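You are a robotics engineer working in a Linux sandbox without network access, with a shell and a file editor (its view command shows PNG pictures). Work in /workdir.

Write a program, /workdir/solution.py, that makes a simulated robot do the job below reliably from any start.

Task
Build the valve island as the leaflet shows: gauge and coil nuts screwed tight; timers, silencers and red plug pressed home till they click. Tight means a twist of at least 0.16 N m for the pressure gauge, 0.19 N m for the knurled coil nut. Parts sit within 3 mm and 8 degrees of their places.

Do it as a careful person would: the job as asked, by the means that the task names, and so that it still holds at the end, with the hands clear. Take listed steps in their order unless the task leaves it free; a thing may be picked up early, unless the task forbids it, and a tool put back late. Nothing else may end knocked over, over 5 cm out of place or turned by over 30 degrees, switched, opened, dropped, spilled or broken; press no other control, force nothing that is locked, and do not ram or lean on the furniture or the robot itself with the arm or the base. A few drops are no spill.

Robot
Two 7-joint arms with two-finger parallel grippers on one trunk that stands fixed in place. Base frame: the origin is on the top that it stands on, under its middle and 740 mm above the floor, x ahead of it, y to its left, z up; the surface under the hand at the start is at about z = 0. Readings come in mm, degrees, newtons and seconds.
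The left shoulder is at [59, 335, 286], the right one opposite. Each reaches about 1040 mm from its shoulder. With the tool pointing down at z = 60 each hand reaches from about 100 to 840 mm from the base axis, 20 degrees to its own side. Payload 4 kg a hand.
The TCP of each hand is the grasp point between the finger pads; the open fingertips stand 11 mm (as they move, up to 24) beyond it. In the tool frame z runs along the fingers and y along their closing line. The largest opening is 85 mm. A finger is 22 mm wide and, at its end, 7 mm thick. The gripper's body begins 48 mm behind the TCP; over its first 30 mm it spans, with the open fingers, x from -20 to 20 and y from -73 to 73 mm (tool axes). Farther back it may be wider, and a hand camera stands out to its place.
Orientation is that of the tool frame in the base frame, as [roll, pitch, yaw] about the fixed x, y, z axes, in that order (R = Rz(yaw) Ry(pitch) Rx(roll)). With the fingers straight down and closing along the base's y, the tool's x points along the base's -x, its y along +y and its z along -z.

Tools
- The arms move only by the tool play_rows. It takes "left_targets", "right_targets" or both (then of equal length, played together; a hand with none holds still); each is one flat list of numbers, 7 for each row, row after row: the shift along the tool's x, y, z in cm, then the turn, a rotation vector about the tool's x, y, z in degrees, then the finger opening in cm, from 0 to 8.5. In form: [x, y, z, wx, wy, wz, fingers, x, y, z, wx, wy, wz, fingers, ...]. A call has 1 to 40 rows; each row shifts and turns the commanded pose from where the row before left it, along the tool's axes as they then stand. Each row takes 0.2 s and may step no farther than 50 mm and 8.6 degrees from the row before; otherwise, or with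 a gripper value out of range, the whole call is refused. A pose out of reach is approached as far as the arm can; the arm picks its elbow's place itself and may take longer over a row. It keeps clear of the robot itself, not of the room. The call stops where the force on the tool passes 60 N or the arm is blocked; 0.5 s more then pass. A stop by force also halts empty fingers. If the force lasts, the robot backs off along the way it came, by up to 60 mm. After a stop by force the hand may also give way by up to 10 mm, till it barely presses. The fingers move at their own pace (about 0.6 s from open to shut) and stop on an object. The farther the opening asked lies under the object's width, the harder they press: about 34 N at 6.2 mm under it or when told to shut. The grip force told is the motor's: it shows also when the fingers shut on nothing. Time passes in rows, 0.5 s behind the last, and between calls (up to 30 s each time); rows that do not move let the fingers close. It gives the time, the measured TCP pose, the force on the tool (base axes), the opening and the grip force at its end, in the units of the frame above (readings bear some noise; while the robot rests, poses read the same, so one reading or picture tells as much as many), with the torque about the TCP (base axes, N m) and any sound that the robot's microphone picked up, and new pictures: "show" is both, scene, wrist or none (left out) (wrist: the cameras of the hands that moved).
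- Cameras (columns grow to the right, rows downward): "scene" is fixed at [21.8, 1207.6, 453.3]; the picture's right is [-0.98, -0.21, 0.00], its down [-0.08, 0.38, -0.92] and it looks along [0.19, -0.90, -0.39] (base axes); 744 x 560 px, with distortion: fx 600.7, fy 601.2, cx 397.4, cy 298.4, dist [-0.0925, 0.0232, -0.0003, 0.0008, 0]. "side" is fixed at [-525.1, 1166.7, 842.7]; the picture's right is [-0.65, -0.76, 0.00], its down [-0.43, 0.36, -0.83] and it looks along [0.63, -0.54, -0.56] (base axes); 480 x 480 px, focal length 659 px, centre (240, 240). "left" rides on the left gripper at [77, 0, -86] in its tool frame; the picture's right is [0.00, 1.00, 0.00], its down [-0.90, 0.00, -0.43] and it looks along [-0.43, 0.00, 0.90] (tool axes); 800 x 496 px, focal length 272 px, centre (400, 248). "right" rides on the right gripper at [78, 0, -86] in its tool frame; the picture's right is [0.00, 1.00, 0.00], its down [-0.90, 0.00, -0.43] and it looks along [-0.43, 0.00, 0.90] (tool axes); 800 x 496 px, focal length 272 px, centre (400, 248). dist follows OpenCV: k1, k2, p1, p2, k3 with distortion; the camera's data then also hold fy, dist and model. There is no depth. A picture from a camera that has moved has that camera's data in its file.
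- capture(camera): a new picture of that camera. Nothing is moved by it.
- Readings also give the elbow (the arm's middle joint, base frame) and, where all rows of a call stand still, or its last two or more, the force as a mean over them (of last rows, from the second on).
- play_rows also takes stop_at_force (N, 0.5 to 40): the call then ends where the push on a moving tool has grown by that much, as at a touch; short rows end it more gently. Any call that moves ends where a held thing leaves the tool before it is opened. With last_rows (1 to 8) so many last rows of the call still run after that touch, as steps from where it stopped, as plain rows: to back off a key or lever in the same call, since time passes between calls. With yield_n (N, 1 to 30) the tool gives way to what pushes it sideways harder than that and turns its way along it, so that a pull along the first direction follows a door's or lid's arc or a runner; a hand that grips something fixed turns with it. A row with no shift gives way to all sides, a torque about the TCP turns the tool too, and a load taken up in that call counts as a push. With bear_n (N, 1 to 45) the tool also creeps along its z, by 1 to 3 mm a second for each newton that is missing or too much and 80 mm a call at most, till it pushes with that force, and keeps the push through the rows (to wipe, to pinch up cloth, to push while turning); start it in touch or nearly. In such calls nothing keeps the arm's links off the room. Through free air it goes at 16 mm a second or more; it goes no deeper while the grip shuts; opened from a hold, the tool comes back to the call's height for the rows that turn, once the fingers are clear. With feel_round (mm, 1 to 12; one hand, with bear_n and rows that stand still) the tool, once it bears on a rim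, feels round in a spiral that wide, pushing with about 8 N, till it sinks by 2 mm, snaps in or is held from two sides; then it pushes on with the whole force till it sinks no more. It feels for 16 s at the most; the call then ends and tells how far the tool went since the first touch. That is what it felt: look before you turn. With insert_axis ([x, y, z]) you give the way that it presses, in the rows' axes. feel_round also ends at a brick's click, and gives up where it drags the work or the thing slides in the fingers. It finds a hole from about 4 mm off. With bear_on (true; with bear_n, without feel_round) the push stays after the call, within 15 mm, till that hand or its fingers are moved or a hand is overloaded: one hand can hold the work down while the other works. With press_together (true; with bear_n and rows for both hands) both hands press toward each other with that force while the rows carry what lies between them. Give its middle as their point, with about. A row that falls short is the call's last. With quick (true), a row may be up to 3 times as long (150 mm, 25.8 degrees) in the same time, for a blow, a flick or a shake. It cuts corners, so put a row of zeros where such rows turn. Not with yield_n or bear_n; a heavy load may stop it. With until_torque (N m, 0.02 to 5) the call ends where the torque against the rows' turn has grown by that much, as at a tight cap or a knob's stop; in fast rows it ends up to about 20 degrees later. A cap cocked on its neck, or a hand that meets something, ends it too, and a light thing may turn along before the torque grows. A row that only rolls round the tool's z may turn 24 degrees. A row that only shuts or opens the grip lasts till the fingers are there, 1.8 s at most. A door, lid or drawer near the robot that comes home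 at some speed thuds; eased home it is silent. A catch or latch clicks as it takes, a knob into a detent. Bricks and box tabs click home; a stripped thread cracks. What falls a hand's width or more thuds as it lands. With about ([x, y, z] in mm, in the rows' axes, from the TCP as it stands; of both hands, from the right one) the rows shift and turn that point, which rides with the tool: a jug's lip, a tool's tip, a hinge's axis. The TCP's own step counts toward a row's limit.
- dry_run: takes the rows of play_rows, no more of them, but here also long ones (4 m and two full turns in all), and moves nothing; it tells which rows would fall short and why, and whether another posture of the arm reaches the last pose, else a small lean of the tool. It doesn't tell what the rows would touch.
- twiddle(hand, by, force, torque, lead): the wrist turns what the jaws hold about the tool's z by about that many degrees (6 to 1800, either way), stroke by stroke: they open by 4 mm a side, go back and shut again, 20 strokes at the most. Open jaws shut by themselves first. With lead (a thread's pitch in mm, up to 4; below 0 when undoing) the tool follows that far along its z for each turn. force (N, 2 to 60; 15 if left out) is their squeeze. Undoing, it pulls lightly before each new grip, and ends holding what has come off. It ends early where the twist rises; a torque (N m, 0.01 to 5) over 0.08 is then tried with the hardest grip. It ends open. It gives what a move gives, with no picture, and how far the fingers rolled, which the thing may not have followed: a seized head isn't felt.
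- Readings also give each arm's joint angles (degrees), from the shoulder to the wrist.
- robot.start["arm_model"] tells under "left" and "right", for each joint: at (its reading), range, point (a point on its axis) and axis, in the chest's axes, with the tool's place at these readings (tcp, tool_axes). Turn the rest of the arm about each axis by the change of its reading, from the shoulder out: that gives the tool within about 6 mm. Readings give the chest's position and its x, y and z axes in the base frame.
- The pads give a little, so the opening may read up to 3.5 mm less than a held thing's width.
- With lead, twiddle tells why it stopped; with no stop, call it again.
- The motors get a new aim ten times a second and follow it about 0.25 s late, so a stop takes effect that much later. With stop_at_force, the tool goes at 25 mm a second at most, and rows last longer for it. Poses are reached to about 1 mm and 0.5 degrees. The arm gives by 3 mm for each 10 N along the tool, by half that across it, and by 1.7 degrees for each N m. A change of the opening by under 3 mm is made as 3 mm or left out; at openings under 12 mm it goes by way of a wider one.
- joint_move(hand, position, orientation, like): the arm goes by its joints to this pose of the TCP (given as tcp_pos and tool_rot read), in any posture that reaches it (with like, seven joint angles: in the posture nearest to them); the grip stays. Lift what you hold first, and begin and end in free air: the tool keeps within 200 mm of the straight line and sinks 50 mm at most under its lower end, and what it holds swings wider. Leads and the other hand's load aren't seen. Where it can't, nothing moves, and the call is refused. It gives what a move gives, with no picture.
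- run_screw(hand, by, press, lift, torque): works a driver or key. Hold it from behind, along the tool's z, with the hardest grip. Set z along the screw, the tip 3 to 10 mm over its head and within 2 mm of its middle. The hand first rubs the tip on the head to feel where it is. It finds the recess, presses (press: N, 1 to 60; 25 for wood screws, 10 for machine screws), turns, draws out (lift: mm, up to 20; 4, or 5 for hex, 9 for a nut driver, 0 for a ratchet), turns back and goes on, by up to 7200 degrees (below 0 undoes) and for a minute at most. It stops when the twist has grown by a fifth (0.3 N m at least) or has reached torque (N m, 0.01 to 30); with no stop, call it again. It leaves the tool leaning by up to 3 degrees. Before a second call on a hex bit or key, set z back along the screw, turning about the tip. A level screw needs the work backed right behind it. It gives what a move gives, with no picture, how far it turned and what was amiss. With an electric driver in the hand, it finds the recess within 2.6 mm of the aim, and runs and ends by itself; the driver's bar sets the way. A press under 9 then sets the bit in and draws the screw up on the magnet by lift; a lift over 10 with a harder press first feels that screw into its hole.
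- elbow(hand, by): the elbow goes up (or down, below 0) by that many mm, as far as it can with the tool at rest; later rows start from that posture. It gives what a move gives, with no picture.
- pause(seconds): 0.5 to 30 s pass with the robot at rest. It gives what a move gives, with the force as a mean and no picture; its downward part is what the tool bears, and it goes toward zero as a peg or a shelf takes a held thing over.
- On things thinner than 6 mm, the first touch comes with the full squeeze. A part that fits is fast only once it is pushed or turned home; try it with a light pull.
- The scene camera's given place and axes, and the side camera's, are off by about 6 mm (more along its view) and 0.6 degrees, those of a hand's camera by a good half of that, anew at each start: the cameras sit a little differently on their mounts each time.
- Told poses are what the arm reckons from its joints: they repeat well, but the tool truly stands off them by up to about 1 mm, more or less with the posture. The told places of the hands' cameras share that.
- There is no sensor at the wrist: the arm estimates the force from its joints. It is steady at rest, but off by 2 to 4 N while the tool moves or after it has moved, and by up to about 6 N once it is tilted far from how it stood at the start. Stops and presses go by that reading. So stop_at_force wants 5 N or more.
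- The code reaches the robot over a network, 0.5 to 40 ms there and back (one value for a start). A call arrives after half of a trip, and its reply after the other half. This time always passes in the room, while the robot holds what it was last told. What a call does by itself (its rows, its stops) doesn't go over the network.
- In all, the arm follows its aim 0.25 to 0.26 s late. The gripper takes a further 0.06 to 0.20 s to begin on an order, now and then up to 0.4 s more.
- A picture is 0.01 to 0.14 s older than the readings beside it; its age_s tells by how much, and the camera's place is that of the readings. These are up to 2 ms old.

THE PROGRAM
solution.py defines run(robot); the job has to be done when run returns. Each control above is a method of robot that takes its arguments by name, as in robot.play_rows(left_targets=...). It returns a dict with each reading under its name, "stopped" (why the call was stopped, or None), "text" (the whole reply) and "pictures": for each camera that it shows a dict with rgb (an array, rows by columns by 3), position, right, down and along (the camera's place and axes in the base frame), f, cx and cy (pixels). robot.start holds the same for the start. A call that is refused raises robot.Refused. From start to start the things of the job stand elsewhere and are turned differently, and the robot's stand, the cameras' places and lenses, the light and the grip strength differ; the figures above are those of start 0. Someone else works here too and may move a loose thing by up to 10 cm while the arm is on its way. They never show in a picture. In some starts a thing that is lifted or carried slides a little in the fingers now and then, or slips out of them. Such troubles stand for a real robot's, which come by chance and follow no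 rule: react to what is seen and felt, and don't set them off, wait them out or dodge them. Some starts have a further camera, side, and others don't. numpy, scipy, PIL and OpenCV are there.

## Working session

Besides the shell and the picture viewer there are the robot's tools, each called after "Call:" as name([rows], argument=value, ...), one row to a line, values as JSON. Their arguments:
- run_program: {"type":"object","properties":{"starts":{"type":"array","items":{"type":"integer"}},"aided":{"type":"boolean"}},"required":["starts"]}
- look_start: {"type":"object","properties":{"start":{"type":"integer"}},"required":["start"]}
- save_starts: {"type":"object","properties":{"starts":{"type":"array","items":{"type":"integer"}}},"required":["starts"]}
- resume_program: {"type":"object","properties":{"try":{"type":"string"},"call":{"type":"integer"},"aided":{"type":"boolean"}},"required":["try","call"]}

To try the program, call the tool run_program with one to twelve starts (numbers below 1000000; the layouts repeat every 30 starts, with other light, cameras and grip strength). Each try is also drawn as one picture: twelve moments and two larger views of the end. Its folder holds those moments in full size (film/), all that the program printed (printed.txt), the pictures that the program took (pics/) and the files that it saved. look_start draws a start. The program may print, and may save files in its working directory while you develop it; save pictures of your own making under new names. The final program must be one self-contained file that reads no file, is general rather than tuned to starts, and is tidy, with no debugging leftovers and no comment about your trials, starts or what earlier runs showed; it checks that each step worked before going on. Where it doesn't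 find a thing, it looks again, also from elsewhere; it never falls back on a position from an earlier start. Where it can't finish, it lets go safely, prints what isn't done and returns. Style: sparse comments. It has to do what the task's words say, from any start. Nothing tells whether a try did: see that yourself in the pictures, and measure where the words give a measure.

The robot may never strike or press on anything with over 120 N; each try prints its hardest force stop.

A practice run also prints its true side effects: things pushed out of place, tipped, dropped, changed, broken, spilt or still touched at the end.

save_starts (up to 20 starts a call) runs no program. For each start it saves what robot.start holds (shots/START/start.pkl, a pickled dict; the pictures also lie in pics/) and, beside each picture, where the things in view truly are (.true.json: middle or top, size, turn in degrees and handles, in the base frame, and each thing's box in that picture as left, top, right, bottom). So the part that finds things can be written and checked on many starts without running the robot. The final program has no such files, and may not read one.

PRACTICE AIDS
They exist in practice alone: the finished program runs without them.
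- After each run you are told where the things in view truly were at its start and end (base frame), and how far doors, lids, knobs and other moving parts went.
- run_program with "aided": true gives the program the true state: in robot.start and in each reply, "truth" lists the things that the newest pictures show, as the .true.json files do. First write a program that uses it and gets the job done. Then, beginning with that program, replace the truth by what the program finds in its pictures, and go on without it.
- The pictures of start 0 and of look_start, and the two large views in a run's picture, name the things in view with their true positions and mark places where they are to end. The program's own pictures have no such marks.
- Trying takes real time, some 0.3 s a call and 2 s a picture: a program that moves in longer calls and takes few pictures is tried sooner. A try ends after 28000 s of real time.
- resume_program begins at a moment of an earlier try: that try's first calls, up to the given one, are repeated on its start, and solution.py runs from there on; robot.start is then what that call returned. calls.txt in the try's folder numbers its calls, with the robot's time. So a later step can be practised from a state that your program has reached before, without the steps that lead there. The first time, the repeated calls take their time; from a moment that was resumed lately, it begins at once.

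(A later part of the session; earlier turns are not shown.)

Call:
run_program(starts=[9,10,18,19,20,22,23,24,25,26,29], aided=true)

```text
start 9: the program ran to its end; ended at 801 s after 365 calls; force stops 0; side effects: none; picture: runs/024_start9/film.png
truly, at the start (base frame, mm): black solenoid coil middle [302.0, 435.0, 18.0], turned 140.0 degrees; black solenoid coil middle [130.0, 713.0, 18.0], turned 153.0 degrees; black solenoid coil middle [445.0, 516.0, 18.0], turned -5.0 degrees; bronze silencer middle [487.0, 635.0, 8.0], turned 112.0 degrees; bronze silencer middle [346.0, 628.0, 8.0], turned -54.0 degrees; red blanking plug middle [453.0, 759.0, 7.0], turned 4.0 degrees; pressure gauge middle [222.0, 792.0, 19.0], turned 32.0 degrees; knurled coil nut middle [227.0, 323.0, 7.0], turned -14.0 degrees; yellow cycle timer middle [165.0, 439.0, 15.0], turned 26.0 degrees; knurled coil nut middle [389.0, 473.0, 7.0], turned -117.0 degrees; yellow cycle timer middle [117.0, 602.0, 15.0], turned -29.0 degrees; knurled coil nut middle [382.0, 315.0, 7.0], turned 43.0 degrees; yellow cycle timer middle [254.0, 261.0, 15.0], turned -98.0 degrees; large red gauge cup middle [392.0, 116.0, 38.0], turned -90.0 degrees; grey console deck middle [393.0, -40.0, 5.0], turned -90.0 degrees; leaflet middle [614.0, 565.0, 133.0], turned -90.0 degrees
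truly, at the end (base frame, mm): black solenoid coil middle [286.0, 565.0, 50.0], turned -90.0 degrees; black solenoid coil middle [286.0, 621.0, 50.0], turned -90.0 degrees; black solenoid coil middle [287.0, 509.0, 50.0], turned -90.0 degrees; bronze silencer middle [217.0, 492.0, 46.0], turned -51.0 degrees; bronze silencer middle [217.0, 638.0, 46.0], turned 133.0 degrees; red blanking plug middle [217.0, 595.0, 37.0], turned -174.0 degrees; pressure gauge middle [217.0, 545.0, 45.0], turned 34.0 degrees; knurled coil nut middle [302.0, 565.0, 75.0], turned 79.0 degrees; yellow cycle timer middle [270.0, 509.0, 67.0], turned -90.0 degrees; knurled coil nut middle [302.0, 621.0, 75.0], turned -89.0 degrees; yellow cycle timer middle [270.0, 621.0, 67.0], turned 90.0 degrees; knurled coil nut middle [302.0, 509.0, 75.0], turned 57.0 degrees; yellow cycle timer middle [270.0, 565.0, 67.0], turned -90.0 degrees; leaflet middle [453.0, -725.0, 133.0], turned -90.0 degrees; clamp sleeve middle [314.0, -285.0, 30.0], turned -90.0 degrees

start 10: the program ran to its end; ended at 804 s after 364 calls; force stops 0; side effects: none; picture: runs/024_start10/film.png
truly, at the start (base frame, mm): black solenoid coil middle [403.0, 621.0, 18.0], turned -4.0 degrees; black solenoid coil middle [466.0, 586.0, 18.0], turned -20.0 degrees; black solenoid coil middle [456.0, 498.0, 18.0], turned 3.0 degrees; bronze silencer middle [235.0, 779.0, 8.0], turned 1.0 degrees; bronze silencer middle [153.0, 595.0, 8.0], turned 72.0 degrees; red blanking plug middle [446.0, 715.0, 7.0], turned -40.0 degrees; pressure gauge middle [164.0, 746.0, 19.0], turned -178.0 degrees; knurled coil nut middle [93.0, 427.0, 7.0], turned -62.0 degrees; yellow cycle timer middle [290.0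, 394.0, 15.0], turned 9.0 degrees; knurled coil nut middle [288.0, 325.0, 7.0], turned -155.0 degrees; yellow cycle timer middle [384.0, 484.0, 15.0], turned 163.0 degrees; knurled coil nut middle [372.0, 374.0, 7.0], turned 77.0 degrees; yellow cycle timer middle [153.0, 665.0, 15.0], turned 106.0 degrees; large red gauge cup middle [392.0, 116.0, 38.0], turned -90.0 degrees; blue riser middle [270.0, 160.0, 32.0], turned -90.0 degrees; datum ball middle [392.0, 188.0, 22.0], turned 180.0 degrees
truly, at the end (base frame, mm): black solenoid coil middle [286.0, 621.0, 50.0], turned -90.0 degrees; black solenoid coil middle [286.0, 565.0, 50.0], turned -89.0 degrees; black solenoid coil middle [286.0, 509.0, 50.0], turned -91.0 degrees; bronze silencer middle [217.0, 492.0, 46.0], turned -77.0 degrees; bronze silencer middle [217.0, 638.0, 46.0], turned 133.0 degrees; red blanking plug middle [217.0, 595.0, 37.0], turned 173.0 degrees; pressure gauge middle [217.0, 545.0, 45.0], turned -103.0 degrees; knurled coil nut middle [302.0, 565.0, 75.0], turned -72.0 degrees; yellow cycle timer middle [270.0, 565.0, 67.0], turned 91.0 degrees; knurled coil nut middle [302.0, 621.0, 75.0], turned -123.0 degrees; yellow cycle timer middle [270.0, 510.0, 67.0], turned 90.0 degrees; knurled coil nut middle [302.0, 509.0, 75.0], turned -180.0 degrees; yellow cycle timer middle [270.0, 621.0, 67.0], turned 90.0 degrees; leaflet middle [453.0, -725.0, 133.0], turned -90.0 degrees; clamp sleeve middle [314.0, -285.0, 30.0], turned -90.0 degrees

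start 18: the program ran to its end; ended at 1036 s after 478 calls; force stops 0; side effects: none; picture: runs/024_start18/film.png
truly, at the start (base frame, mm): black solenoid coil middle [431.0, 597.0, 18.0], turned 88.0 degrees; black solenoid coil middle [384.0, 538.0, 18.0], turned 102.0 degrees; black solenoid coil middle [401.0, 457.0, 18.0], turned 105.0 degrees; bronze silencer middle [477.0, 671.0, 8.0], turned -149.0 degrees; bronze silencer middle [345.0, 704.0, 8.0], turned -150.0 degrees; red blanking plug middle [141.0, 727.0, 7.0], turned 123.0 degrees; pressure gauge middle [121.0, 626.0, 19.0], turned -23.0 degrees; knurled coil nut middle [166.0, 567.0, 7.0], turned -5.0 degrees; yellow cycle timer middle [215.0, 407.0, 15.0], turned 109.0 degrees; knurled coil nut middle [274.0, 394.0, 7.0], turned 159.0 degrees; yellow cycle timer middle [276.0, 324.0, 15.0], turned -50.0 degrees; knurled coil nut middle [181.0, 473.0, 7.0], turned -81.0 degrees; yellow cycle timer middle [114.0, 250.0, 15.0], turned -9.0 degrees; large red gauge cup middle [392.0, 116.0, 38.0], turned -90.0 degrees; grey console deck middle [393.0, -40.0, 5.0], turned -90.0 degrees; leaflet middle [614.0, -40.0, 133.0], turned -90.0 degrees
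truly, at the end (base frame, mm): black solenoid coil middle [286.0, 509.0, 50.0], turned -90.0 degrees; black solenoid coil middle [286.0, 621.0, 50.0], turned -90.0 degrees; black solenoid coil middle [286.0, 565.0, 50.0], turned -90.0 degrees; bronze silencer middle [217.0, 638.0, 46.0], turned -167.0 degrees; bronze silencer middle [217.0, 492.0, 46.0], turned -48.0 degrees; red blanking plug middle [217.0, 595.0, 37.0], turned 171.0 degrees; pressure gauge middle [217.0, 545.0, 45.0], turned 45.0 degrees; knurled coil nut middle [302.0, 565.0, 75.0], turned -44.0 degrees; yellow cycle timer middle [270.0, 565.0, 67.0], turned -90.0 degrees; knurled coil nut middle [302.0, 621.0, 75.0], turned 125.0 degrees; yellow cycle timer middle [270.0, 621.0, 67.0], turned 90.0 degrees; knurled coil nut middle [302.0, 509.0, 75.0], turned -86.0 degrees; yellow cycle timer middle [270.0, 509.0, 67.0], turned -90.0 degrees; leaflet middle [453.0, -725.0, 133.0], turned -90.0 degrees; clamp sleeve middle [314.0, -285.0, 30.0], turned -90.0 degrees
Trying again: the coil slipped out of the fingers.
Trying again: the coil isn't where it was seen.
Trying again: the timer slipped out of the fingers.

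start 19: the program ran to its end; ended at 1040 s after 448 calls; force stops 0; side effects: none; picture: runs/024_start19/film.png
truly, at the start (base frame, mm): black solenoid coil middle [368.0, 82.0, 18.0], turned -119.0 degrees; black solenoid coil middle [465.0, 379.0, 18.0], turned -111.0 degrees; black solenoid coil middle [414.0, -36.0, 18.0], turned -147.0 degrees; bronze silencer middle [424.0, 254.0, 8.0], turned 149.0 degrees; bronze silencer middle [411.0, 305.0, 8.0], turned 156.0 degrees; red blanking plug middle [337.0, 289.0, 7.0], turned -62.0 degrees; pressure gauge middle [382.0, 174.0, 19.0], turned -162.0 degrees; knurled coil nut middle [194.0, -104.0, 7.0], turned 40.0 degrees; yellow cycle timer middle [170.0, -4.0, 15.0], turned 8.0 degrees; knurled coil nut middle [452.0, 84.0, 7.0], turned -169.0 degrees; yellow cycle timer middle [88.0, 241.0, 15.0], turned -12.0 degrees; knurled coil nut middle [484.0, 135.0, 7.0], turned 113.0 degrees; yellow cycle timer middle [142.0, 158.0, 15.0], turned -100.0 degrees; leaflet middle [614.0, 165.0, 133.0], turned -90.0 degrees; brass thumb nut middle [392.0, -150.0, 7.0], turned 180.0 degrees; brass anvil middle [331.0, -165.0, 8.0], turned -90.0 degrees
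truly, at the end (base frame, mm): black solenoid coil middle [286.0, 109.0, 50.0], turned -91.0 degrees; black solenoid coil middle [286.0, 165.0, 50.0], turned -90.0 degrees; black solenoid coil middle [286.0, 221.0, 50.0], turned -90.0 degrees; bronze silencer middle [217.0, 92.0, 46.0], turned -65.0 degrees; bronze silencer middle [217.0, 238.0, 46.0], turned -140.0 degrees; red blanking plug middle [217.0, 195.0, 37.0], turned 154.0 degrees; pressure gauge middle [217.0, 145.0, 45.0], turned -68.0 degrees; knurled coil nut middle [302.0, 221.0, 75.0], turned -31.0 degrees; yellow cycle timer middle [270.0, 221.0, 67.0], turned 89.0 degrees; knurled coil nut middle [302.0, 109.0, 75.0], turned -164.0 degrees; yellow cycle timer middle [270.0, 109.0, 67.0], turned -90.0 degrees; knurled coil nut middle [302.0, 165.0, 75.0], turned 88.0 degrees; yellow cycle timer middle [270.0, 165.0, 67.0], turned -91.0 degrees; small green gauge cup middle [392.0, -596.0, 38.0], turned -90.0 degrees; clamp sleeve middle [314.0, -630.0, 30.0], turned -90.0 degrees; grey console deck middle [393.0, -440.0, 5.0], turned -90.0 degrees
Trying again: the coil nut isn't where it was seen.

start 20: the program ran to its end; ended at 819 s after 361 calls; force stops 0; side effects: none; picture: runs/024_start20/film.png
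truly, at the start (base frame, mm): black solenoid coil middle [425.0, 659.0, 18.0], turned -127.0 degrees; black solenoid coil middle [367.0, 420.0, 18.0], turned -41.0 degrees; black solenoid coil middle [400.0, 527.0, 18.0], turned -75.0 degrees; bronze silencer middle [138.0, 650.0, 8.0], turned 134.0 degrees; bronze silencer middle [130.0, 442.0, 8.0], turned -90.0 degrees; red blanking plug middle [402.0, 593.0, 7.0], turned -35.0 degrees; pressure gauge middle [289.0, 796.0, 19.0], turned -43.0 degrees; knurled coil nut middle [126.0, 519.0, 7.0], turned 30.0 degrees; yellow cycle timer middle [301.0, 333.0, 15.0], turned 69.0 degrees; knurled coil nut middle [59.0, 563.0, 7.0], turned 166.0 degrees; yellow cycle timer middle [241.0, 388.0, 15.0], turned -47.0 degrees; knurled coil nut middle [449.0, 419.0, 7.0], turned -55.0 degrees; yellow cycle timer middle [90.0, 251.0, 15.0], turned 6.0 degrees; large red gauge cup middle [392.0, 116.0, 38.0], turned -90.0 degrees; grey console deck middle [393.0, -40.0, 5.0], turned -90.0 degrees; leaflet middle [614.0, -40.0, 133.0], turned -90.0 degrees
truly, at the end (base frame, mm): black solenoid coil middle [287.0, 621.0, 50.0], turned -90.0 degrees; black solenoid coil middle [286.0, 565.0, 50.0], turned -90.0 degrees; black solenoid coil middle [286.0, 509.0, 50.0], turned -89.0 degrees; bronze silencer middle [217.0, 638.0, 46.0], turned 135.0 degrees; bronze silencer middle [217.0, 492.0, 46.0], turned -71.0 degrees; red blanking plug middle [217.0, 595.0, 37.0], turned 152.0 degrees; pressure gauge middle [217.0, 545.0, 45.0], turned -39.0 degrees; knurled coil nut middle [302.0, 621.0, 75.0], turned 88.0 degrees; yellow cycle timer middle [271.0, 621.0, 67.0], turned -90.0 degrees; knurled coil nut middle [302.0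, 565.0, 75.0], turned 120.0 degrees; yellow cycle timer middle [270.0, 565.0, 67.0], turned 90.0 degrees; knurled coil nut middle [302.0, 509.0, 75.0], turned -68.0 degrees; yellow cycle timer middle [270.0, 509.0, 67.0], turned 90.0 degrees; leaflet middle [453.0, -725.0, 133.0], turned -90.0 degrees; clamp sleeve middle [314.0, -285.0, 30.0], turned -90.0 degrees

start 22: the program ran to its end; ended at 931 s after 392 calls; force stops 0; side effects: none; picture: runs/024_start22/film.png
truly, at the start (base frame, mm): black solenoid coil middle [436.0, 326.0, 18.0], turned -59.0 degrees; black solenoid coil middle [359.0, 171.0, 18.0], turned -23.0 degrees; black solenoid coil middle [443.0, 200.0, 18.0], turned 96.0 degrees; bronze silencer middle [378.0, 442.0, 8.0], turned -152.0 degrees; bronze silencer middle [443.0, 107.0, 8.0], turned 83.0 degrees; red blanking plug middle [270.0, 436.0, 7.0], turned 147.0 degrees; pressure gauge middle [149.0, 139.0, 19.0], turned 14.0 degrees; knurled coil nut middle [319.0, 49.0, 7.0], turned -24.0 degrees; yellow cycle timer middle [446.0, 17.0, 15.0], turned -162.0 degrees; knurled coil nut middle [310.0, -3.0, 7.0], turned 89.0 degrees; yellow cycle timer middle [126.0, -60.0, 15.0], turned 116.0 degrees; knurled coil nut middle [394.0, -25.0, 7.0], turned -171.0 degrees; yellow cycle timer middle [241.0, 12.0, 15.0], turned 3.0 degrees; brass thumb nut middle [392.0, -100.0, 7.0], turned 180.0 degrees; leaflet middle [614.0, 215.0, 133.0], turned -90.0 degrees; brass anvil middle [331.0, -115.0, 8.0], turned -90.0 degrees
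truly, at the end (base frame, mm): black solenoid coil middle [287.0, 271.0, 50.0], turned -90.0 degrees; black solenoid coil middle [287.0, 215.0, 50.0], turned -91.0 degrees; black solenoid coil middle [286.0, 159.0, 50.0], turned -90.0 degrees; bronze silencer middle [217.0, 288.0, 46.0], turned -140.0 degrees; bronze silencer middle [217.0, 142.0, 46.0], turned -101.0 degrees; red blanking plug middle [217.0, 245.0, 37.0], turned 162.0 degrees; pressure gauge middle [217.0, 195.0, 45.0], turned 20.0 degrees; knurled coil nut middle [302.0, 215.0, 75.0], turned -79.0 degrees; yellow cycle timer middle [270.0, 159.0, 67.0], turned -91.0 degrees; knurled coil nut middle [302.0, 271.0, 75.0], turned 68.0 degrees; yellow cycle timer middle [270.0, 215.0, 67.0], turned -90.0 degrees; knurled coil nut middle [302.0, 159.0, 75.0], turned -14.0 degrees; yellow cycle timer middle [270.0, 271.0, 67.0], turned 90.0 degrees; small green gauge cup middle [392.0, -546.0, 38.0], turned -90.0 degrees; clamp sleeve middle [314.0, -580.0, 30.0], turned -90.0 degrees; clamp sleeve middle [314.0, -635.0, 30.0], turned -90.0 degrees

start 23: the program ran to its end; ended at 1013 s after 449 calls; force stops 0; side effects: none; picture: runs/024_start23/film.png
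truly, at the start (base frame, mm): black solenoid coil middle [450.0, 339.0, 18.0], turned -116.0 degrees; black solenoid coil middle [397.0, 169.0, 18.0], turned -118.0 degrees; black solenoid coil middle [474.0, 199.0, 18.0], turned -4.0 degrees; bronze silencer middle [236.0, 304.0, 8.0], turned -26.0 degrees; bronze silencer middle [390.0, 308.0, 8.0], turned -107.0 degrees; red blanking plug middle [331.0, 110.0, 7.0], turned -175.0 degrees; pressure gauge middle [285.0, 40.0, 19.0], turned 28.0 degrees; knurled coil nut middle [442.0, 60.0, 7.0], turned 8.0 degrees; yellow cycle timer middle [105.0, -10.0, 15.0], turned 80.0 degrees; knurled coil nut middle [453.0, -32.0, 7.0], turned 26.0 degrees; yellow cycle timer middle [217.0, -9.0, 15.0], turned 60.0 degrees; knurled coil nut middle [157.0, 35.0, 7.0], turned -14.0 degrees; yellow cycle timer middle [390.0, 28.0, 15.0], turned 55.0 degrees; brass thumb nut middle [392.0, -150.0, 7.0], turned 180.0 degrees; brass anvil middle [331.0, -165.0, 8.0], turned -90.0 degrees; blue riser middle [270.0, -182.0, 32.0], turned -90.0 degrees
truly, at the end (base frame, mm): black solenoid coil middle [286.0, 109.0, 50.0], turned -90.0 degrees; black solenoid coil middle [286.0, 221.0, 50.0], turned -90.0 degrees; black solenoid coil middle [287.0, 165.0, 50.0], turned -90.0 degrees; bronze silencer middle [217.0, 92.0, 46.0], turned -47.0 degrees; bronze silencer middle [217.0, 238.0, 46.0], turned 124.0 degrees; red blanking plug middle [217.0, 195.0, 37.0], turned 83.0 degrees; pressure gauge middle [217.0, 145.0, 45.0], turned 65.0 degrees; knurled coil nut middle [302.0, 221.0, 75.0], turned -31.0 degrees; yellow cycle timer middle [270.0, 165.0, 67.0], turned -90.0 degrees; knurled coil nut middle [302.0, 165.0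, 75.0], turned 98.0 degrees; yellow cycle timer middle [270.0, 221.0, 67.0], turned 90.0 degrees; knurled coil nut middle [302.0, 109.0, 75.0], turned -54.0 degrees; yellow cycle timer middle [270.0, 109.0, 67.0], turned 90.0 degrees; small green gauge cup middle [392.0, -596.0, 38.0], turned -90.0 degrees; clamp sleeve middle [314.0, -630.0, 30.0], turned -90.0 degrees; grey console deck middle [393.0, -440.0, 5.0], turned -90.0 degrees
Trying again: the right hand didn't get to its place.

start 24: the program ran to its end; ended at 837 s after 379 calls; force stops 0; side effects: none; picture: runs/024_start24/film.png
truly, at the start (base frame, mm): black solenoid coil middle [403.0, 498.0, 18.0], turned 7.0 degrees; black solenoid coil middle [356.0, 582.0, 18.0], turned -86.0 degrees; black solenoid coil middle [316.0, 424.0, 18.0], turned -117.0 degrees; bronze silencer middle [124.0, 641.0, 8.0], turned -120.0 degrees; bronze silencer middle [449.0, 691.0, 8.0], turned 57.0 degrees; red blanking plug middle [108.0, 491.0, 7.0], turned 88.0 degrees; pressure gauge middle [265.0, 690.0, 19.0], turned 90.0 degrees; knurled coil nut middle [133.0, 545.0, 7.0], turned 107.0 degrees; yellow cycle timer middle [173.0, 695.0, 15.0], turned -88.0 degrees; knurled coil nut middle [336.0, 487.0, 7.0], turned 151.0 degrees; yellow cycle timer middle [254.0, 360.0, 15.0], turned 159.0 degrees; knurled coil nut middle [170.0, 390.0, 7.0], turned -170.0 degrees; yellow cycle timer middle [453.0, 348.0, 15.0], turned 132.0 degrees; large red gauge cup middle [392.0, 116.0, 38.0], turned -90.0 degrees; grey console deck middle [393.0, -40.0, 5.0], turned -90.0 degrees; leaflet middle [614.0, -40.0, 133.0], turned -90.0 degrees
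truly, at the end (base frame, mm): black solenoid coil middle [286.0, 509.0, 50.0], turned -90.0 degrees; black solenoid coil middle [286.0, 621.0, 50.0], turned -90.0 degrees; black solenoid coil middle [286.0, 565.0, 50.0], turned -90.0 degrees; bronze silencer middle [217.0, 492.0, 46.0], turned -49.0 degrees; bronze silencer middle [217.0, 638.0, 46.0], turned 144.0 degrees; red blanking plug middle [217.0, 595.0, 37.0], turned 101.0 degrees; pressure gauge middle [217.0, 545.0, 45.0], turned 96.0 degrees; knurled coil nut middle [302.0, 565.0, 75.0], turned 6.0 degrees; yellow cycle timer middle [270.0, 621.0, 67.0], turned -90.0 degrees; knurled coil nut middle [302.0, 509.0, 75.0], turned -92.0 degrees; yellow cycle timer middle [270.0, 565.0, 67.0], turned -91.0 degrees; knurled coil nut middle [302.0, 621.0, 75.0], turned -82.0 degrees; yellow cycle timer middle [270.0, 508.0, 67.0], turned 90.0 degrees; leaflet middle [453.0, -725.0, 133.0], turned -90.0 degrees; clamp sleeve middle [314.0, -285.0, 30.0], turned -90.0 degrees
Trying again: the coil isn't where it was seen.

start 25: the program ran to its end; ended at 907 s after 408 calls; force stops 0; side effects: none; picture: runs/024_start25/film.png
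truly, at the start (base frame, mm): black solenoid coil middle [446.0, 289.0, 18.0], turned -27.0 degrees; black solenoid coil middle [436.0, 150.0, 18.0], turned -14.0 degrees; black solenoid coil middle [377.0, 38.0, 18.0], turned -71.0 degrees; bronze silencer middle [313.0, 307.0, 8.0], turned -16.0 degrees; bronze silencer middle [129.0, 264.0, 8.0], turned 111.0 degrees; red blanking plug middle [387.0, 227.0, 7.0], turned -16.0 degrees; pressure gauge middle [451.0, 367.0, 19.0], turned -156.0 degrees; knurled coil nut middle [184.0, 257.0, 7.0], turned -18.0 degrees; yellow cycle timer middle [365.0, 122.0, 15.0], turned -175.0 degrees; knurled coil nut middle [129.0, -25.0, 7.0], turned -169.0 degrees; yellow cycle timer middle [155.0, 195.0, 15.0], turned -49.0 degrees; knurled coil nut middle [88.0, 92.0, 7.0], turned -85.0 degrees; yellow cycle timer middle [245.0, -17.0, 15.0], turned -65.0 degrees; leaflet middle [614.0, 165.0, 133.0], turned -90.0 degrees; brass thumb nut middle [392.0, -150.0, 7.0], turned 180.0 degrees; brass anvil middle [331.0, -165.0, 8.0], turned -90.0 degrees
truly, at the end (base frame, mm): black solenoid coil middle [286.0, 165.0, 50.0], turned -90.0 degrees; black solenoid coil middle [286.0, 221.0, 50.0], turned -89.0 degrees; black solenoid coil middle [286.0, 109.0, 50.0], turned -91.0 degrees; bronze silencer middle [217.0, 92.0, 46.0], turned 166.0 degrees; bronze silencer middle [217.0, 238.0, 46.0], turned 177.0 degrees; red blanking plug middle [217.0, 195.0, 37.0], turned 172.0 degrees; pressure gauge middle [217.0, 145.0, 45.0], turned 88.0 degrees; knurled coil nut middle [302.0, 221.0, 75.0], turned -72.0 degrees; yellow cycle timer middle [270.0, 165.0, 67.0], turned -90.0 degrees; knurled coil nut middle [302.0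, 109.0, 75.0], turned -147.0 degrees; yellow cycle timer middle [270.0, 110.0, 67.0], turned -90.0 degrees; knurled coil nut middle [302.0, 165.0, 75.0], turned -108.0 degrees; yellow cycle timer middle [270.0, 221.0, 67.0], turned -89.0 degrees; small green gauge cup middle [392.0, -596.0, 38.0], turned -90.0 degrees; clamp sleeve middle [314.0, -630.0, 30.0], turned -90.0 degrees; grey console deck middle [393.0, -440.0, 5.0], turned -90.0 degrees

start 26: the program ran to its end; ended at 941 s after 447 calls; force stops 0; side effects: none; picture: runs/024_start26/film.png
truly, at the start (base frame, mm): black solenoid coil middle [463.0, 753.0, 18.0], turned -111.0 degrees; black solenoid coil middle [363.0, 609.0, 18.0], turned -142.0 degrees; black solenoid coil middle [104.0, 485.0, 18.0], turned -8.0 degrees; bronze silencer middle [445.0, 669.0, 8.0], turned 36.0 degrees; bronze silencer middle [214.0, 678.0, 8.0], turned 172.0 degrees; red blanking plug middle [477.0, 478.0, 7.0], turned -139.0 degrees; pressure gauge middle [159.0, 687.0, 19.0], turned -53.0 degrees; knurled coil nut middle [361.0, 397.0, 7.0], turned -17.0 degrees; yellow cycle timer middle [39.0, 457.0, 15.0], turned 96.0 degrees; knurled coil nut middle [344.0, 343.0, 7.0], turned -111.0 degrees; yellow cycle timer middle [443.0, 592.0, 15.0], turned -23.0 degrees; knurled coil nut middle [409.0, 380.0, 7.0], turned 17.0 degrees; yellow cycle timer middle [287.0, 361.0, 15.0], turned 135.0 degrees; large red gauge cup middle [392.0, 116.0, 38.0], turned -90.0 degrees; leaflet middle [614.0, -40.0, 133.0], turned -90.0 degrees; datum ball middle [392.0, 188.0, 22.0], turned 180.0 degrees
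truly, at the end (base frame, mm): black solenoid coil middle [286.0, 509.0, 50.0], turned -90.0 degrees; black solenoid coil middle [286.0, 621.0, 50.0], turned -90.0 degrees; black solenoid coil middle [286.0, 565.0, 50.0], turned -90.0 degrees; bronze silencer middle [217.0, 638.0, 46.0], turned 179.0 degrees; bronze silencer middle [217.0, 492.0, 46.0], turned -71.0 degrees; red blanking plug middle [217.0, 595.0, 37.0], turned 169.0 degrees; pressure gauge middle [217.0, 545.0, 45.0], turned 27.0 degrees; knurled coil nut middle [302.0, 621.0, 75.0], turned 6.0 degrees; yellow cycle timer middle [270.0, 509.0, 67.0], turned 90.0 degrees; knurled coil nut middle [302.0, 565.0, 75.0], turned -117.0 degrees; yellow cycle timer middle [270.0, 621.0, 67.0], turned -90.0 degrees; knurled coil nut middle [302.0, 509.0, 75.0], turned 7.0 degrees; yellow cycle timer middle [270.0, 565.0, 67.0], turned -90.0 degrees; leaflet middle [453.0, -725.0, 133.0], turned -90.0 degrees; clamp sleeve middle [314.0, -285.0, 30.0], turned -90.0 degrees
Trying again: the silencer doesn't find its way in.

start 29: the program ran to its end; ended at 856 s after 386 calls; force stops 0; side effects: none; picture: runs/024_start29/film.png
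truly, at the start (base frame, mm): black solenoid coil middle [123.0, 583.0, 18.0], turned -125.0 degrees; black solenoid coil middle [440.0, 632.0, 18.0], turned 81.0 degrees; black solenoid coil middle [385.0, 307.0, 18.0], turned 99.0 degrees; bronze silencer middle [418.0, 732.0, 8.0], turned 86.0 degrees; bronze silencer middle [132.0, 441.0, 8.0], turned -63.0 degrees; red blanking plug middle [73.0, 676.0, 7.0], turned -90.0 degrees; pressure gauge middle [479.0, 550.0, 19.0], turned -177.0 degrees; knurled coil nut middle [192.0, 446.0, 7.0], turned 148.0 degrees; yellow cycle timer middle [67.0, 455.0, 15.0], turned 97.0 degrees; knurled coil nut middle [366.0, 460.0, 7.0], turned -39.0 degrees; yellow cycle timer middle [404.0, 514.0, 15.0], turned 132.0 degrees; knurled coil nut middle [281.0, 364.0, 7.0], turned 58.0 degrees; yellow cycle timer middle [352.0, 383.0, 15.0], turned 24.0 degrees; large red gauge cup middle [392.0, 116.0, 38.0], turned -90.0 degrees; grey console deck middle [393.0, -40.0, 5.0], turned -90.0 degrees; leaflet middle [614.0, -40.0, 133.0], turned -90.0 degrees
truly, at the end (base frame, mm): black solenoid coil middle [286.0, 565.0, 50.0], turned -90.0 degrees; black solenoid coil middle [286.0, 621.0, 50.0], turned -90.0 degrees; black solenoid coil middle [287.0, 509.0, 50.0], turned -90.0 degrees; bronze silencer middle [217.0, 492.0, 46.0], turned -74.0 degrees; bronze silencer middle [217.0, 638.0, 46.0], turned 166.0 degrees; red blanking plug middle [217.0, 595.0, 37.0], turned 152.0 degrees; pressure gauge middle [217.0, 545.0, 45.0], turned 155.0 degrees; knurled coil nut middle [302.0, 509.0, 75.0], turned 89.0 degrees; yellow cycle timer middle [270.0, 565.0, 67.0], turned 91.0 degrees; knurled coil nut middle [302.0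, 621.0, 75.0], turned 52.0 degrees; yellow cycle timer middle [270.0, 621.0, 67.0], turned 90.0 degrees; knurled coil nut middle [302.0, 565.0, 75.0], turned 31.0 degrees; yellow cycle timer middle [271.0, 509.0, 67.0], turned 90.0 degrees; leaflet middle [453.0, -725.0, 133.0], turned -90.0 degrees; clamp sleeve middle [314.0, -285.0, 30.0], turned -90.0 degrees
```

```bash
cd /workdir && grep -n '!!' runs/024_start*/log.txt | cut -c1-200; cat w/lg.sh; n=$(grep -n '!!' runs/024_start26/log.txt | head -1 | cut -d: -f1); sed -n "$((n-45)),$((n+40))p" runs/024_start26/log.txt | grep -v '^      judged' | cut -c1-230
```

```text
runs/024_start18/log.txt:394:!! Trying again: the coil slipped out of the fingers.
runs/024_start18/log.txt:517:!! Trying again: the coil isn't where it was seen.
runs/024_start18/log.txt:1052:!! Trying again: the timer slipped out of the fingers.
runs/024_start19/log.txt:749:!! Trying again: the coil nut isn't where it was seen.
runs/024_start23/log.txt:1098:!! Trying again: the right hand didn't get to its place.
runs/024_start24/log.txt:442:!! Trying again: the coil isn't where it was seen.
runs/024_start26/log.txt:1118:!! Trying again: the silencer doesn't find its way in.
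#!/bin/bash
# lg.sh run [from] [to] [v]: condensed log
f=/workdir/runs/$1/log.txt
awk -v a="checkpoint ${2:-0} " -v b="checkpoint ${3:-99999} " 'BEGIN{on=(a=="checkpoint 0 ")} index($0,a){on=1} on{print} index($0,b){exit}' $f | grep -v '^     ' | if [ -n "$4" ]; then cat; else grep -v '^   \. ' | grep -v '^view'; fi | cut -c1-${W:-200}
  rests 0:0.47 0:0.41 1:0.18
confirm silencer [0.67,-0.54,0.05] 0.27 0.47
   . 369 t821 l n1 [425.0,643.2,68.7] e [-0.5,0.2,-0.9] 0.4 F [2.0,0.8,0.0] Tz -0.02 w 25.10 q [-73,58,-19,80,-24,69,134]
   . 370 t823 l n6 [426.0,644.0,41.3] e [0.5,1.0,-0.3] 0.4 F [2.6,2.3,-0.2] Tz -0.39 w 25.10 q [-73,61,-19,80,-23,67,135]
   . 371 t824 l n2 [425.2,642.0,32.5] e [-0.3,-1.0,-0.1] 0.4 F [4.9,3.0,0.2] Tz -0.46 w 25.10 q [-73,62,-19,80,-23,66,135]
   . 372 t824 l n2 [425.6,644.0,28.1] e [0.1,1.0,0.5] 0.4 F [1.1,1.5,-1.3] Tz 0.05 w 25.10 q [-73,63,-18,80,-23,66,135]
   . 373 t826 l n1 [425.7,643.6,28.0] e [0.2,0.6,0.4] 0.2 F [2.6,1.4,0.0] Tz -0.24 w 15.70 q [-73,63,-18,80,-24,66,135]
put True <[217.6, 491.6, 21.2] z[-0.0, 0.0, 1.0] x[1.0, 0.0, 0.0]> cost 10.14 <[227.7, 474.1, 67.4] z[-0.36, 0.61, -0.71] x[0.36, -0.61, -0.71]> [-9.0,42.0,138.0,50.0,45.0,0.0]
   . 374 t831 l n23 [226.0,475.0,91.0] e [-1.7,0.9,-0.4] 0.5 F [1.1,0.6,-0.7] Tz 0.35 w 15.70 q [10,37,2,138,47,48,5]
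view 40 <[226.0, 475.0, 91.0] z[-0.35, 0.62, -0.7] x[0.35, -0.61, -0.71]> [-0.04,-0.13,-0.05] [-0.42,-0.42,-0.15]
   truth in hand [1.08,0.27,-1.28] -68.00 3
in hand [0.39,-0.12,0.25] [-0.01,1.06,0.0] [6.35,3.26,1.2,3.92,4.19,5.72] 
local base [-0.24,1.0,-0.02] 0.38
   . 376 t832 l n1 [226.9,475.0,90.1] e [-0.8,0.9,-1.3] 0.4 F [-0.8,-0.7,-2.5] Tz 0.24 w 15.70 q [11,38,2,138,47,48,5]
   . 377 t832 l n2 [227.6,473.9,85.6] e [0.1,-0.6,0.3] 0.4 F [-0.5,1.7,-1.3] Tz 0.51 w 15.70 q [11,39,2,138,47,48,4]
   . 378 t833 l n2 [227.3,474.7,82.1] e [-0.2,0.2,0.3] 0.4 F [-1.1,-0.8,0.0] Tz 0.28 w 15.70 q [11,40,2,138,48,47,4]
   . 379 t835 l n9 [227.5,474.5,82.1] e [0.0,0.0,10.8] 0.5 F [-0.2,-0.6,-1.7] Tz 0.28 w 15.70 q [11,40,2,138,48,47,4] STOP the force on the tool changed by as 
enter [0.12,0.06,2.75] 
   . 380 t836 l n9 [227.5,474.4,82.1] e [0.1,-0.0,10.8] 0.0 F [-0.9,-0.5,-1.2] Tz 0.03 w 15.70 q [11,40,2,138,48,47,4] STOP the force on the tool changed by as 
enter [0.12,-0.04,2.75] 
   . 381 t837 l n9 [227.5,474.4,82.0] e [0.1,-0.0,10.7] 0.0 F [-0.6,-0.3,-0.9] Tz 0.12 w 15.70 q [11,40,2,138,48,47,4] STOP the force on the tool changed by as 
enter [0.12,-0.04,2.65] 
   . 382 t842 l n3 [227.4,472.7,68.8] e [-0.1,-1.7,-13.2] 1.3 F [-0.8,0.2,1.8] Tz 0.21 w 15.10 q [13,43,2,137,49,46,0] the left tool went since the first touch: [0.0, -1.8, -13.1] STOP it sank and bears again, or is held 
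enter [-0.29,-0.71,-10.06] felt
view 41 <[227.4, 472.7, 68.8] z[-0.36, 0.64, -0.68] x[0.34, -0.58, -0.74]> [-0.02,-0.11,-0.05] [-0.44,-0.48,0.05]
   truth in hand [-0.17,-0.19,0.57] -70.00 3
in hand [-0.26,-0.08,1.13] [0.04,12.89,-0.05] [5.7,5.42,5.7,5.03,5.93,6.06] SLID
   . 384 t843 l n1 [225.3,476.8,91.0] e [-0.1,-0.4,0.0] 0.2 F [-0.4,-0.1,-2.0] Tz 0.13 w 15.10 q [12,38,2,138,47,49,4]
trouble 
!! Trying again: the silencer doesn't find its way in.
put False <[447.1, 604.5, 7.9] z[-0.5, 0.87, 0.0] x[0.0, -0.0, 1.0]> cost 57.60 <[426.2, 640.3, 34.0] z[0.26, -0.45, -0.86] x[0.43, -0.74, 0.52]> [57.0,52.0,88.0,-32.0,59.0,139.0]
   . 385 t848 l n20 [426.4,640.2,78.6] e [0.2,-0.1,-0.4] 0.3 F [-0.9,0.5,-0.7] Tz 0.20 w 15.10 q [-67,49,-16,87,-18,59,126]
view 42 <[426.4, 640.2, 78.6] z[0.26, -0.44, -0.86] x[0.43, -0.75, 0.51]> [-0.02,-0.11,0.01] [-0.43,-1.05,-0.09]
   truth in hand [-0.07,0.43,1.53] -99.00 78
in hand [-0.2,-0.06,0.15] [0.02,-0.1,-0.03] [14.02,5.98,3.55,9.43,10.19,8.21] 
   . 387 t849 l n1 [426.0,639.5,78.7] e [-0.2,-0.8,-0.3] 0.5 F [1.1,-0.8,0.5] Tz 0.13 w 15.10 q [-67,49,-16,87,-18,59,126]
   . 388 t850 l n1 [426.0,641.0,59.4] e [-0.4,0.9,-0.1] 0.3 F [2.4,0.8,1.5] Tz 0.02 w 15.10 q [-67,51,-16,88,-18,57,127]
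   . 389 t852 l n4 [426.9,640.1,39.9] e [0.6,-0.0,-0.5] 0.3 F [1.2,0.8,-1.2] Tz 0.02 w 15.10 q [-66,53,-15,88,-19,56,128]
   . 390 t853 l n5 [426.3,639.9,34.7] e [-0.0,-0.2,1.8] 0.2 F [1.2,2.3,2.6] Tz -0.25 w 15.10 q [-66,54,-15,88,-19,55,129]
   . 391 t854 l n1 [426.2,639.8,33.2] e [-0.1,-0.3,0.3] 0.2 F [1.4,2.3,0.4] Tz -0.09 w 21.30 q [-66,54,-15,88,-19,55,129]
   . 392 t855 l n2 [426.2,639.6,88.3] e [-0.1,-0.5,0.4] 0.4 F [1.3,1.2,-1.2] Tz 0.07 w 21.30 q [-67,48,-16,87,-19,61,126]
== checkpoint 392 fitted 11 cpu 71
pick left silencer [434.98,625.33,7.84] cost 15.27 <[424.3, 643.8, 27.8] z[0.35, -0.61, -0.71] x[0.36, -0.62, 0.7]> [63.0,61.0,81.0,-38.0,72.0,146.0] None 15.40 10
   . 393 t856 l n2 [425.2,644.1,83.1] e [0.9,0.3,0.3] 0.3 F [2.3,1.7,-0.2] Tz -0.17 w 25.10 q [-74,57,-20,80,-23,70,132]
view 43 <[425.2, 644.1, 83.1] z[0.35, -0.61, -0.71] x[0.36, -0.61, 0.71]> [0.01,-0.12,0.0] [-0.12,-0.79,-0.22]
  rests 0:0.48 0:0.48 1:0.16
confirm silencer [-0.57,0.21,0.08] 0.28 0.48
   . 395 t857 l n1 [424.1,644.8,69.8] e [0.3,0.7,-0.0] 0.3 F [1.4,2.0,-0.6] Tz -0.06 w 25.10 q [-74,59,-20,80,-23,70,133]
   . 396 t859 l n6 [423.6,643.3,41.4] e [-0.2,-0.8,-0.4] 0.3 F [0.8,0.9,0.5] Tz 0.01 w 25.10 q [-74,62,-19,80,-22,67,134]
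   . 397 t860 l n2 [424.4,644.3,32.6] e [0.6,0.2,-0.2] 0.3 F [3.7,0.0,0.1] Tz -0.25 w 25.10 q [-74,62,-19,80,-22,66,134]
   . 398 t860 l n1 [423.5,643.7,28.1] e [-0.3,-0.4,0.3] 0.3 F [2.7,2.0,0.4] Tz -0.03 w 25.10 q [-74,63,-19,80,-22,66,135]
   . 399 t861 l n1 [423.5,643.6,28.1] e [-0.3,-0.5,0.3] 0.4 F [2.6,1.9,0.6] Tz -0.03 w 15.10 q [-74,63,-19,80,-22,66,135]
put True <[217.6, 491.6, 21.2] z[-0.0, 0.0, 1.0] x[1.0, 0.0, 0.0]> cost 13.21 <[227.6, 474.2, 66.7] z[-0.36, 0.61, -0.71] x[0.36, -0.61, -0.71]> [-9.0,42.0,138.0,50.0,45.0,0.0]
   . 400 t866 l n23 [227.2,474.3,90.1] e [-0.4,0.1,-0.6] 0.3 F [1.4,-0.4,0.3] Tz 0.29 w 15.10 q [10,37,1,138,47,48,6]
view 44 <[227.2, 474.3, 90.1] z[-0.36, 0.61, -0.7] x[0.35, -0.61, -0.71]> [-0.06,-0.14,-0.11] [-0.7,-0.4,0.1]
   truth in hand [-0.09,0.23,0.03] -72.00 0
```

View /workdir/runs/024_start18/film.png

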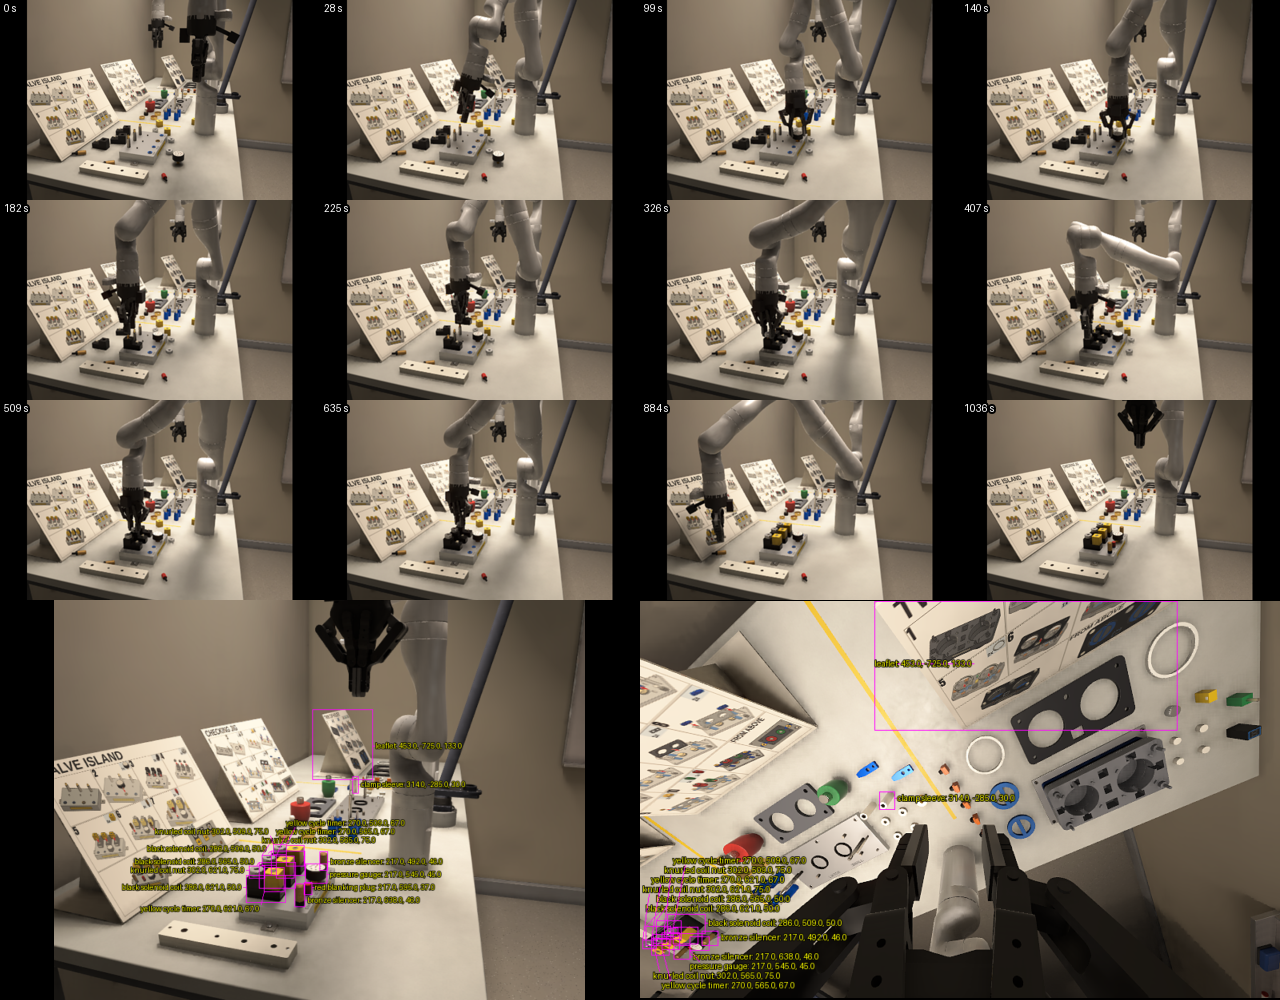

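```bash
cd /workdir && for s in 9 10 18 19 20 22 23 24 25 26 29; do echo "== $s"; grep -E '^stroke|^== checkpoint|^height' runs/024_start$s/log.txt | awk '/^stroke/{printf "%d%s(%d) ", $2, ($3=="True"?"*":""), $4; p=1} /^height/{printf "H%s ", $(NF-2)} /^==/{if(p) print ""; p=0}' | sed -E 's/^(.*)(.{110})$/..\2/'; done; grep -h 'heard' runs/024_start*/log.txt | sed -E 's/.*heard: //' | cut -c1-25 | sed -E 's/[0-9.]+//g' | sort | uniq -c
```

```text
== 9
300(600) 300(300) 300(0) 22*(-22) 7*(-30) 7*(-37) 
300(1731) 300(1431) 300(1131) 253*(877) 120(757) 300(457) 300(157) 161*(-3) 7*(-11) 0*(-11) 
300(1730) 300(1430) 300(1130) 300(830) 300(530) 300(230) 253*(-23) 0*(-23) 0*(-23) 
300(1732) 300(1432) 300(1132) 300(832) 300(532) 300(232) 207*(24) 7*(17) 15*(2) 
H[0.05,-0.9,1.3] == 10
300(615) 300(315) 300(15) 45*(-30) 0*(-30) 7*(-37) 
300(1728) 300(1428) 300(1128) 300(828) 300(528) 300(228) 207*(20) 0*(20) 0*(20) 
300(1735) 300(1435) 300(1135) 300(835) 300(535) 300(235) 207*(27) 0*(27) 0*(27) 
300(1777) 300(1477) 300(1177) 300(877) 300(577) 300(277) 253*(24) 15*(9) 15*(-5) 
H[0.11,-0.55,1.56] == 18
300(615) 300(315) 300(15) 45*(-30) 0*(-30) 0*(-30) 
..0(1735) 300(1435) 300(1135) 300(835) 300(535) 300(235) 230*(4) 60*(-55) 30*(-85) 60*(-145) 30*(-175) 0*(-175) 
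..0(1131) 300(831) 69*(762) 120(642) 300(342) 300(42) 92*(-50) 15*(-65) 120(-185) 46*(-231) 15*(-246) 15*(-261) 
300(1750) 300(1450) 300(1150) 300(850) 300(550) 300(250) 300(-50) 23*(-73) 45*(-118) 15*(-133) 15*(-148) 
H[0.02,0.84,1.09] == 19
300(615) 300(315) 300(15) 45*(-30) 0*(-30) 7*(-37) 
300(1730) 300(1430) 300(1130) 300(830) 300(530) 300(230) 207*(22) 0*(22) 0*(22) 
..(1450) 300(1150) 300(850) 300(550) 300(250) 23*(226) 120(106) 161*(-54) 120(-174) 23*(-197) 0*(-197) 0*(-197) 
300(1900) 300(1600) 300(1300) 300(1000) 300(700) 300(400) 300(100) 69*(30) 15*(15) 15*(0) 
H[-0.34,-0.54,5.39] == 20
184*(670) 120(550) 300(250) 285*(-34) 0*(-34) 0*(-34) 
300(1769) 300(1469) 300(1169) 300(869) 300(569) 300(269) 276*(-7) 37*(-44) 0*(-44) 
300(1743) 300(1443) 300(1143) 69*(1074) 120(954) 300(654) 300(354) 300(54) 46*(8) 7*(0) 7*(-6) 
300(1730) 300(1430) 300(1130) 300(830) 300(530) 300(230) 207*(22) 0*(22) 30*(-7) 
H[0.15,0.32,-0.14] == 22
300(525) 300(225) 255*(-30) 7*(-37) 7*(-45) 
300(1855) 300(1555) 300(1255) 300(955) 300(655) 300(355) 300(55) 46*(8) 22*(-13) 0*(-13) 
..27) 300(1427) 300(1127) 300(827) 300(527) 300(227) 230*(-2) 120(-122) 300(-422) 300(-722) H[-0.04,-0.08,0.14] 
300(1726) 300(1426) 300(1126) 300(826) 300(526) 300(226) 300(-73) 0*(-73) 0*(-73) 15*(-88) 
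H[-0.01,0.12,1.09] == 23
300(540) 300(240) 270*(-30) 0*(-30) 0*(-30) 
300(1765) 300(1465) 300(1165) 300(865) 300(565) 300(265) 253*(11) 15*(-3) 7*(-11) 
..427) 300(1127) 300(827) 300(527) 300(227) 253*(-26) 15*(-41) 45*(-86) 45*(-131) 82*(-213) 15*(-228) 15*(-243) 
300(1790) 300(1490) 300(1190) 300(890) 300(590) 300(290) 300(-9) 300(-309) 161*(-470) 15*(-485) 7*(-493) 
H[-0.03,0.04,0.99] == 24
300(600) 300(300) 300(0) 30*(-30) 0*(-30) 7*(-37) 
300(1750) 300(1450) 300(1150) 300(850) 300(550) 300(250) 230*(19) 0*(19) 0*(19) 
300(1781) 300(1481) 300(1181) 300(881) 300(581) 300(281) 253*(27) 0*(27) 0*(27) 
300(1730) 300(1430) 300(1130) 300(830) 300(530) 300(230) 207*(22) 15*(7) 0*(7) 
H[-0.05,0.04,1.17] == 25
300(629) 300(329) 300(29) 67*(-38) 0*(-38) 7*(-45) 
300(1750) 300(1450) 300(1150) 300(850) 300(550) 300(250) 253*(-3) 45*(-48) 15*(-63) 15*(-78) 
300*(1729) 120(1609) 300(1309) 300(1009) 300(709) 300(409) 300(109) 92*(17) 7*(9) 7*(2) 
..(1570) 300(1270) 300(970) 300(670) 300(370) 300(70) 92*(-22) 30*(-52) 120(-172) 138*(-310) 0*(-310) 30*(-340) 
H[-0.06,0.69,1.08] == 26
300(615) 300(315) 300(15) 45*(-30) 0*(-30) 0*(-30) 
..20(91) 69*(22) 45*(-22) 45*(-67) 7*(-74) 75*(-149) 15*(-164) 45*(-209) 120(-329) 46*(-375) 7*(-383) 15*(-398) 
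300(1729) 300(1429) 46*(1383) 120(1263) 300(963) 300(663) 300(363) 138*(225) 120(105) 92*(13) 7*(5) 30*(-24) 
300(1884) 300(1584) 300(1284) 300(984) 300(684) 300(384) 300(84) 69*(14) 0*(14) 60*(-45) 0*(-45) 0*(-45) 
H[-0.02,0.39,0.24] == 29
300(576) 300(276) 300(-23) 7*(-30) 7*(-38) 0*(-38) 
300(1750) 300(1450) 300(1150) 300(850) 300(550) 300(250) 230*(19) 0*(19) 7*(11) 
300(1731) 300(1431) 300(1131) 300(831) 300(531) 300(231) 207*(23) 15*(8) 7*(1) 
300(1765) 300(1465) 300(1165) 300(865) 300(565) 300(265) 253*(11) 22*(-11) 15*(-26) 
H[-0.0,0.34,2.54]      46 snap
     20 snap STOP the force on th
```

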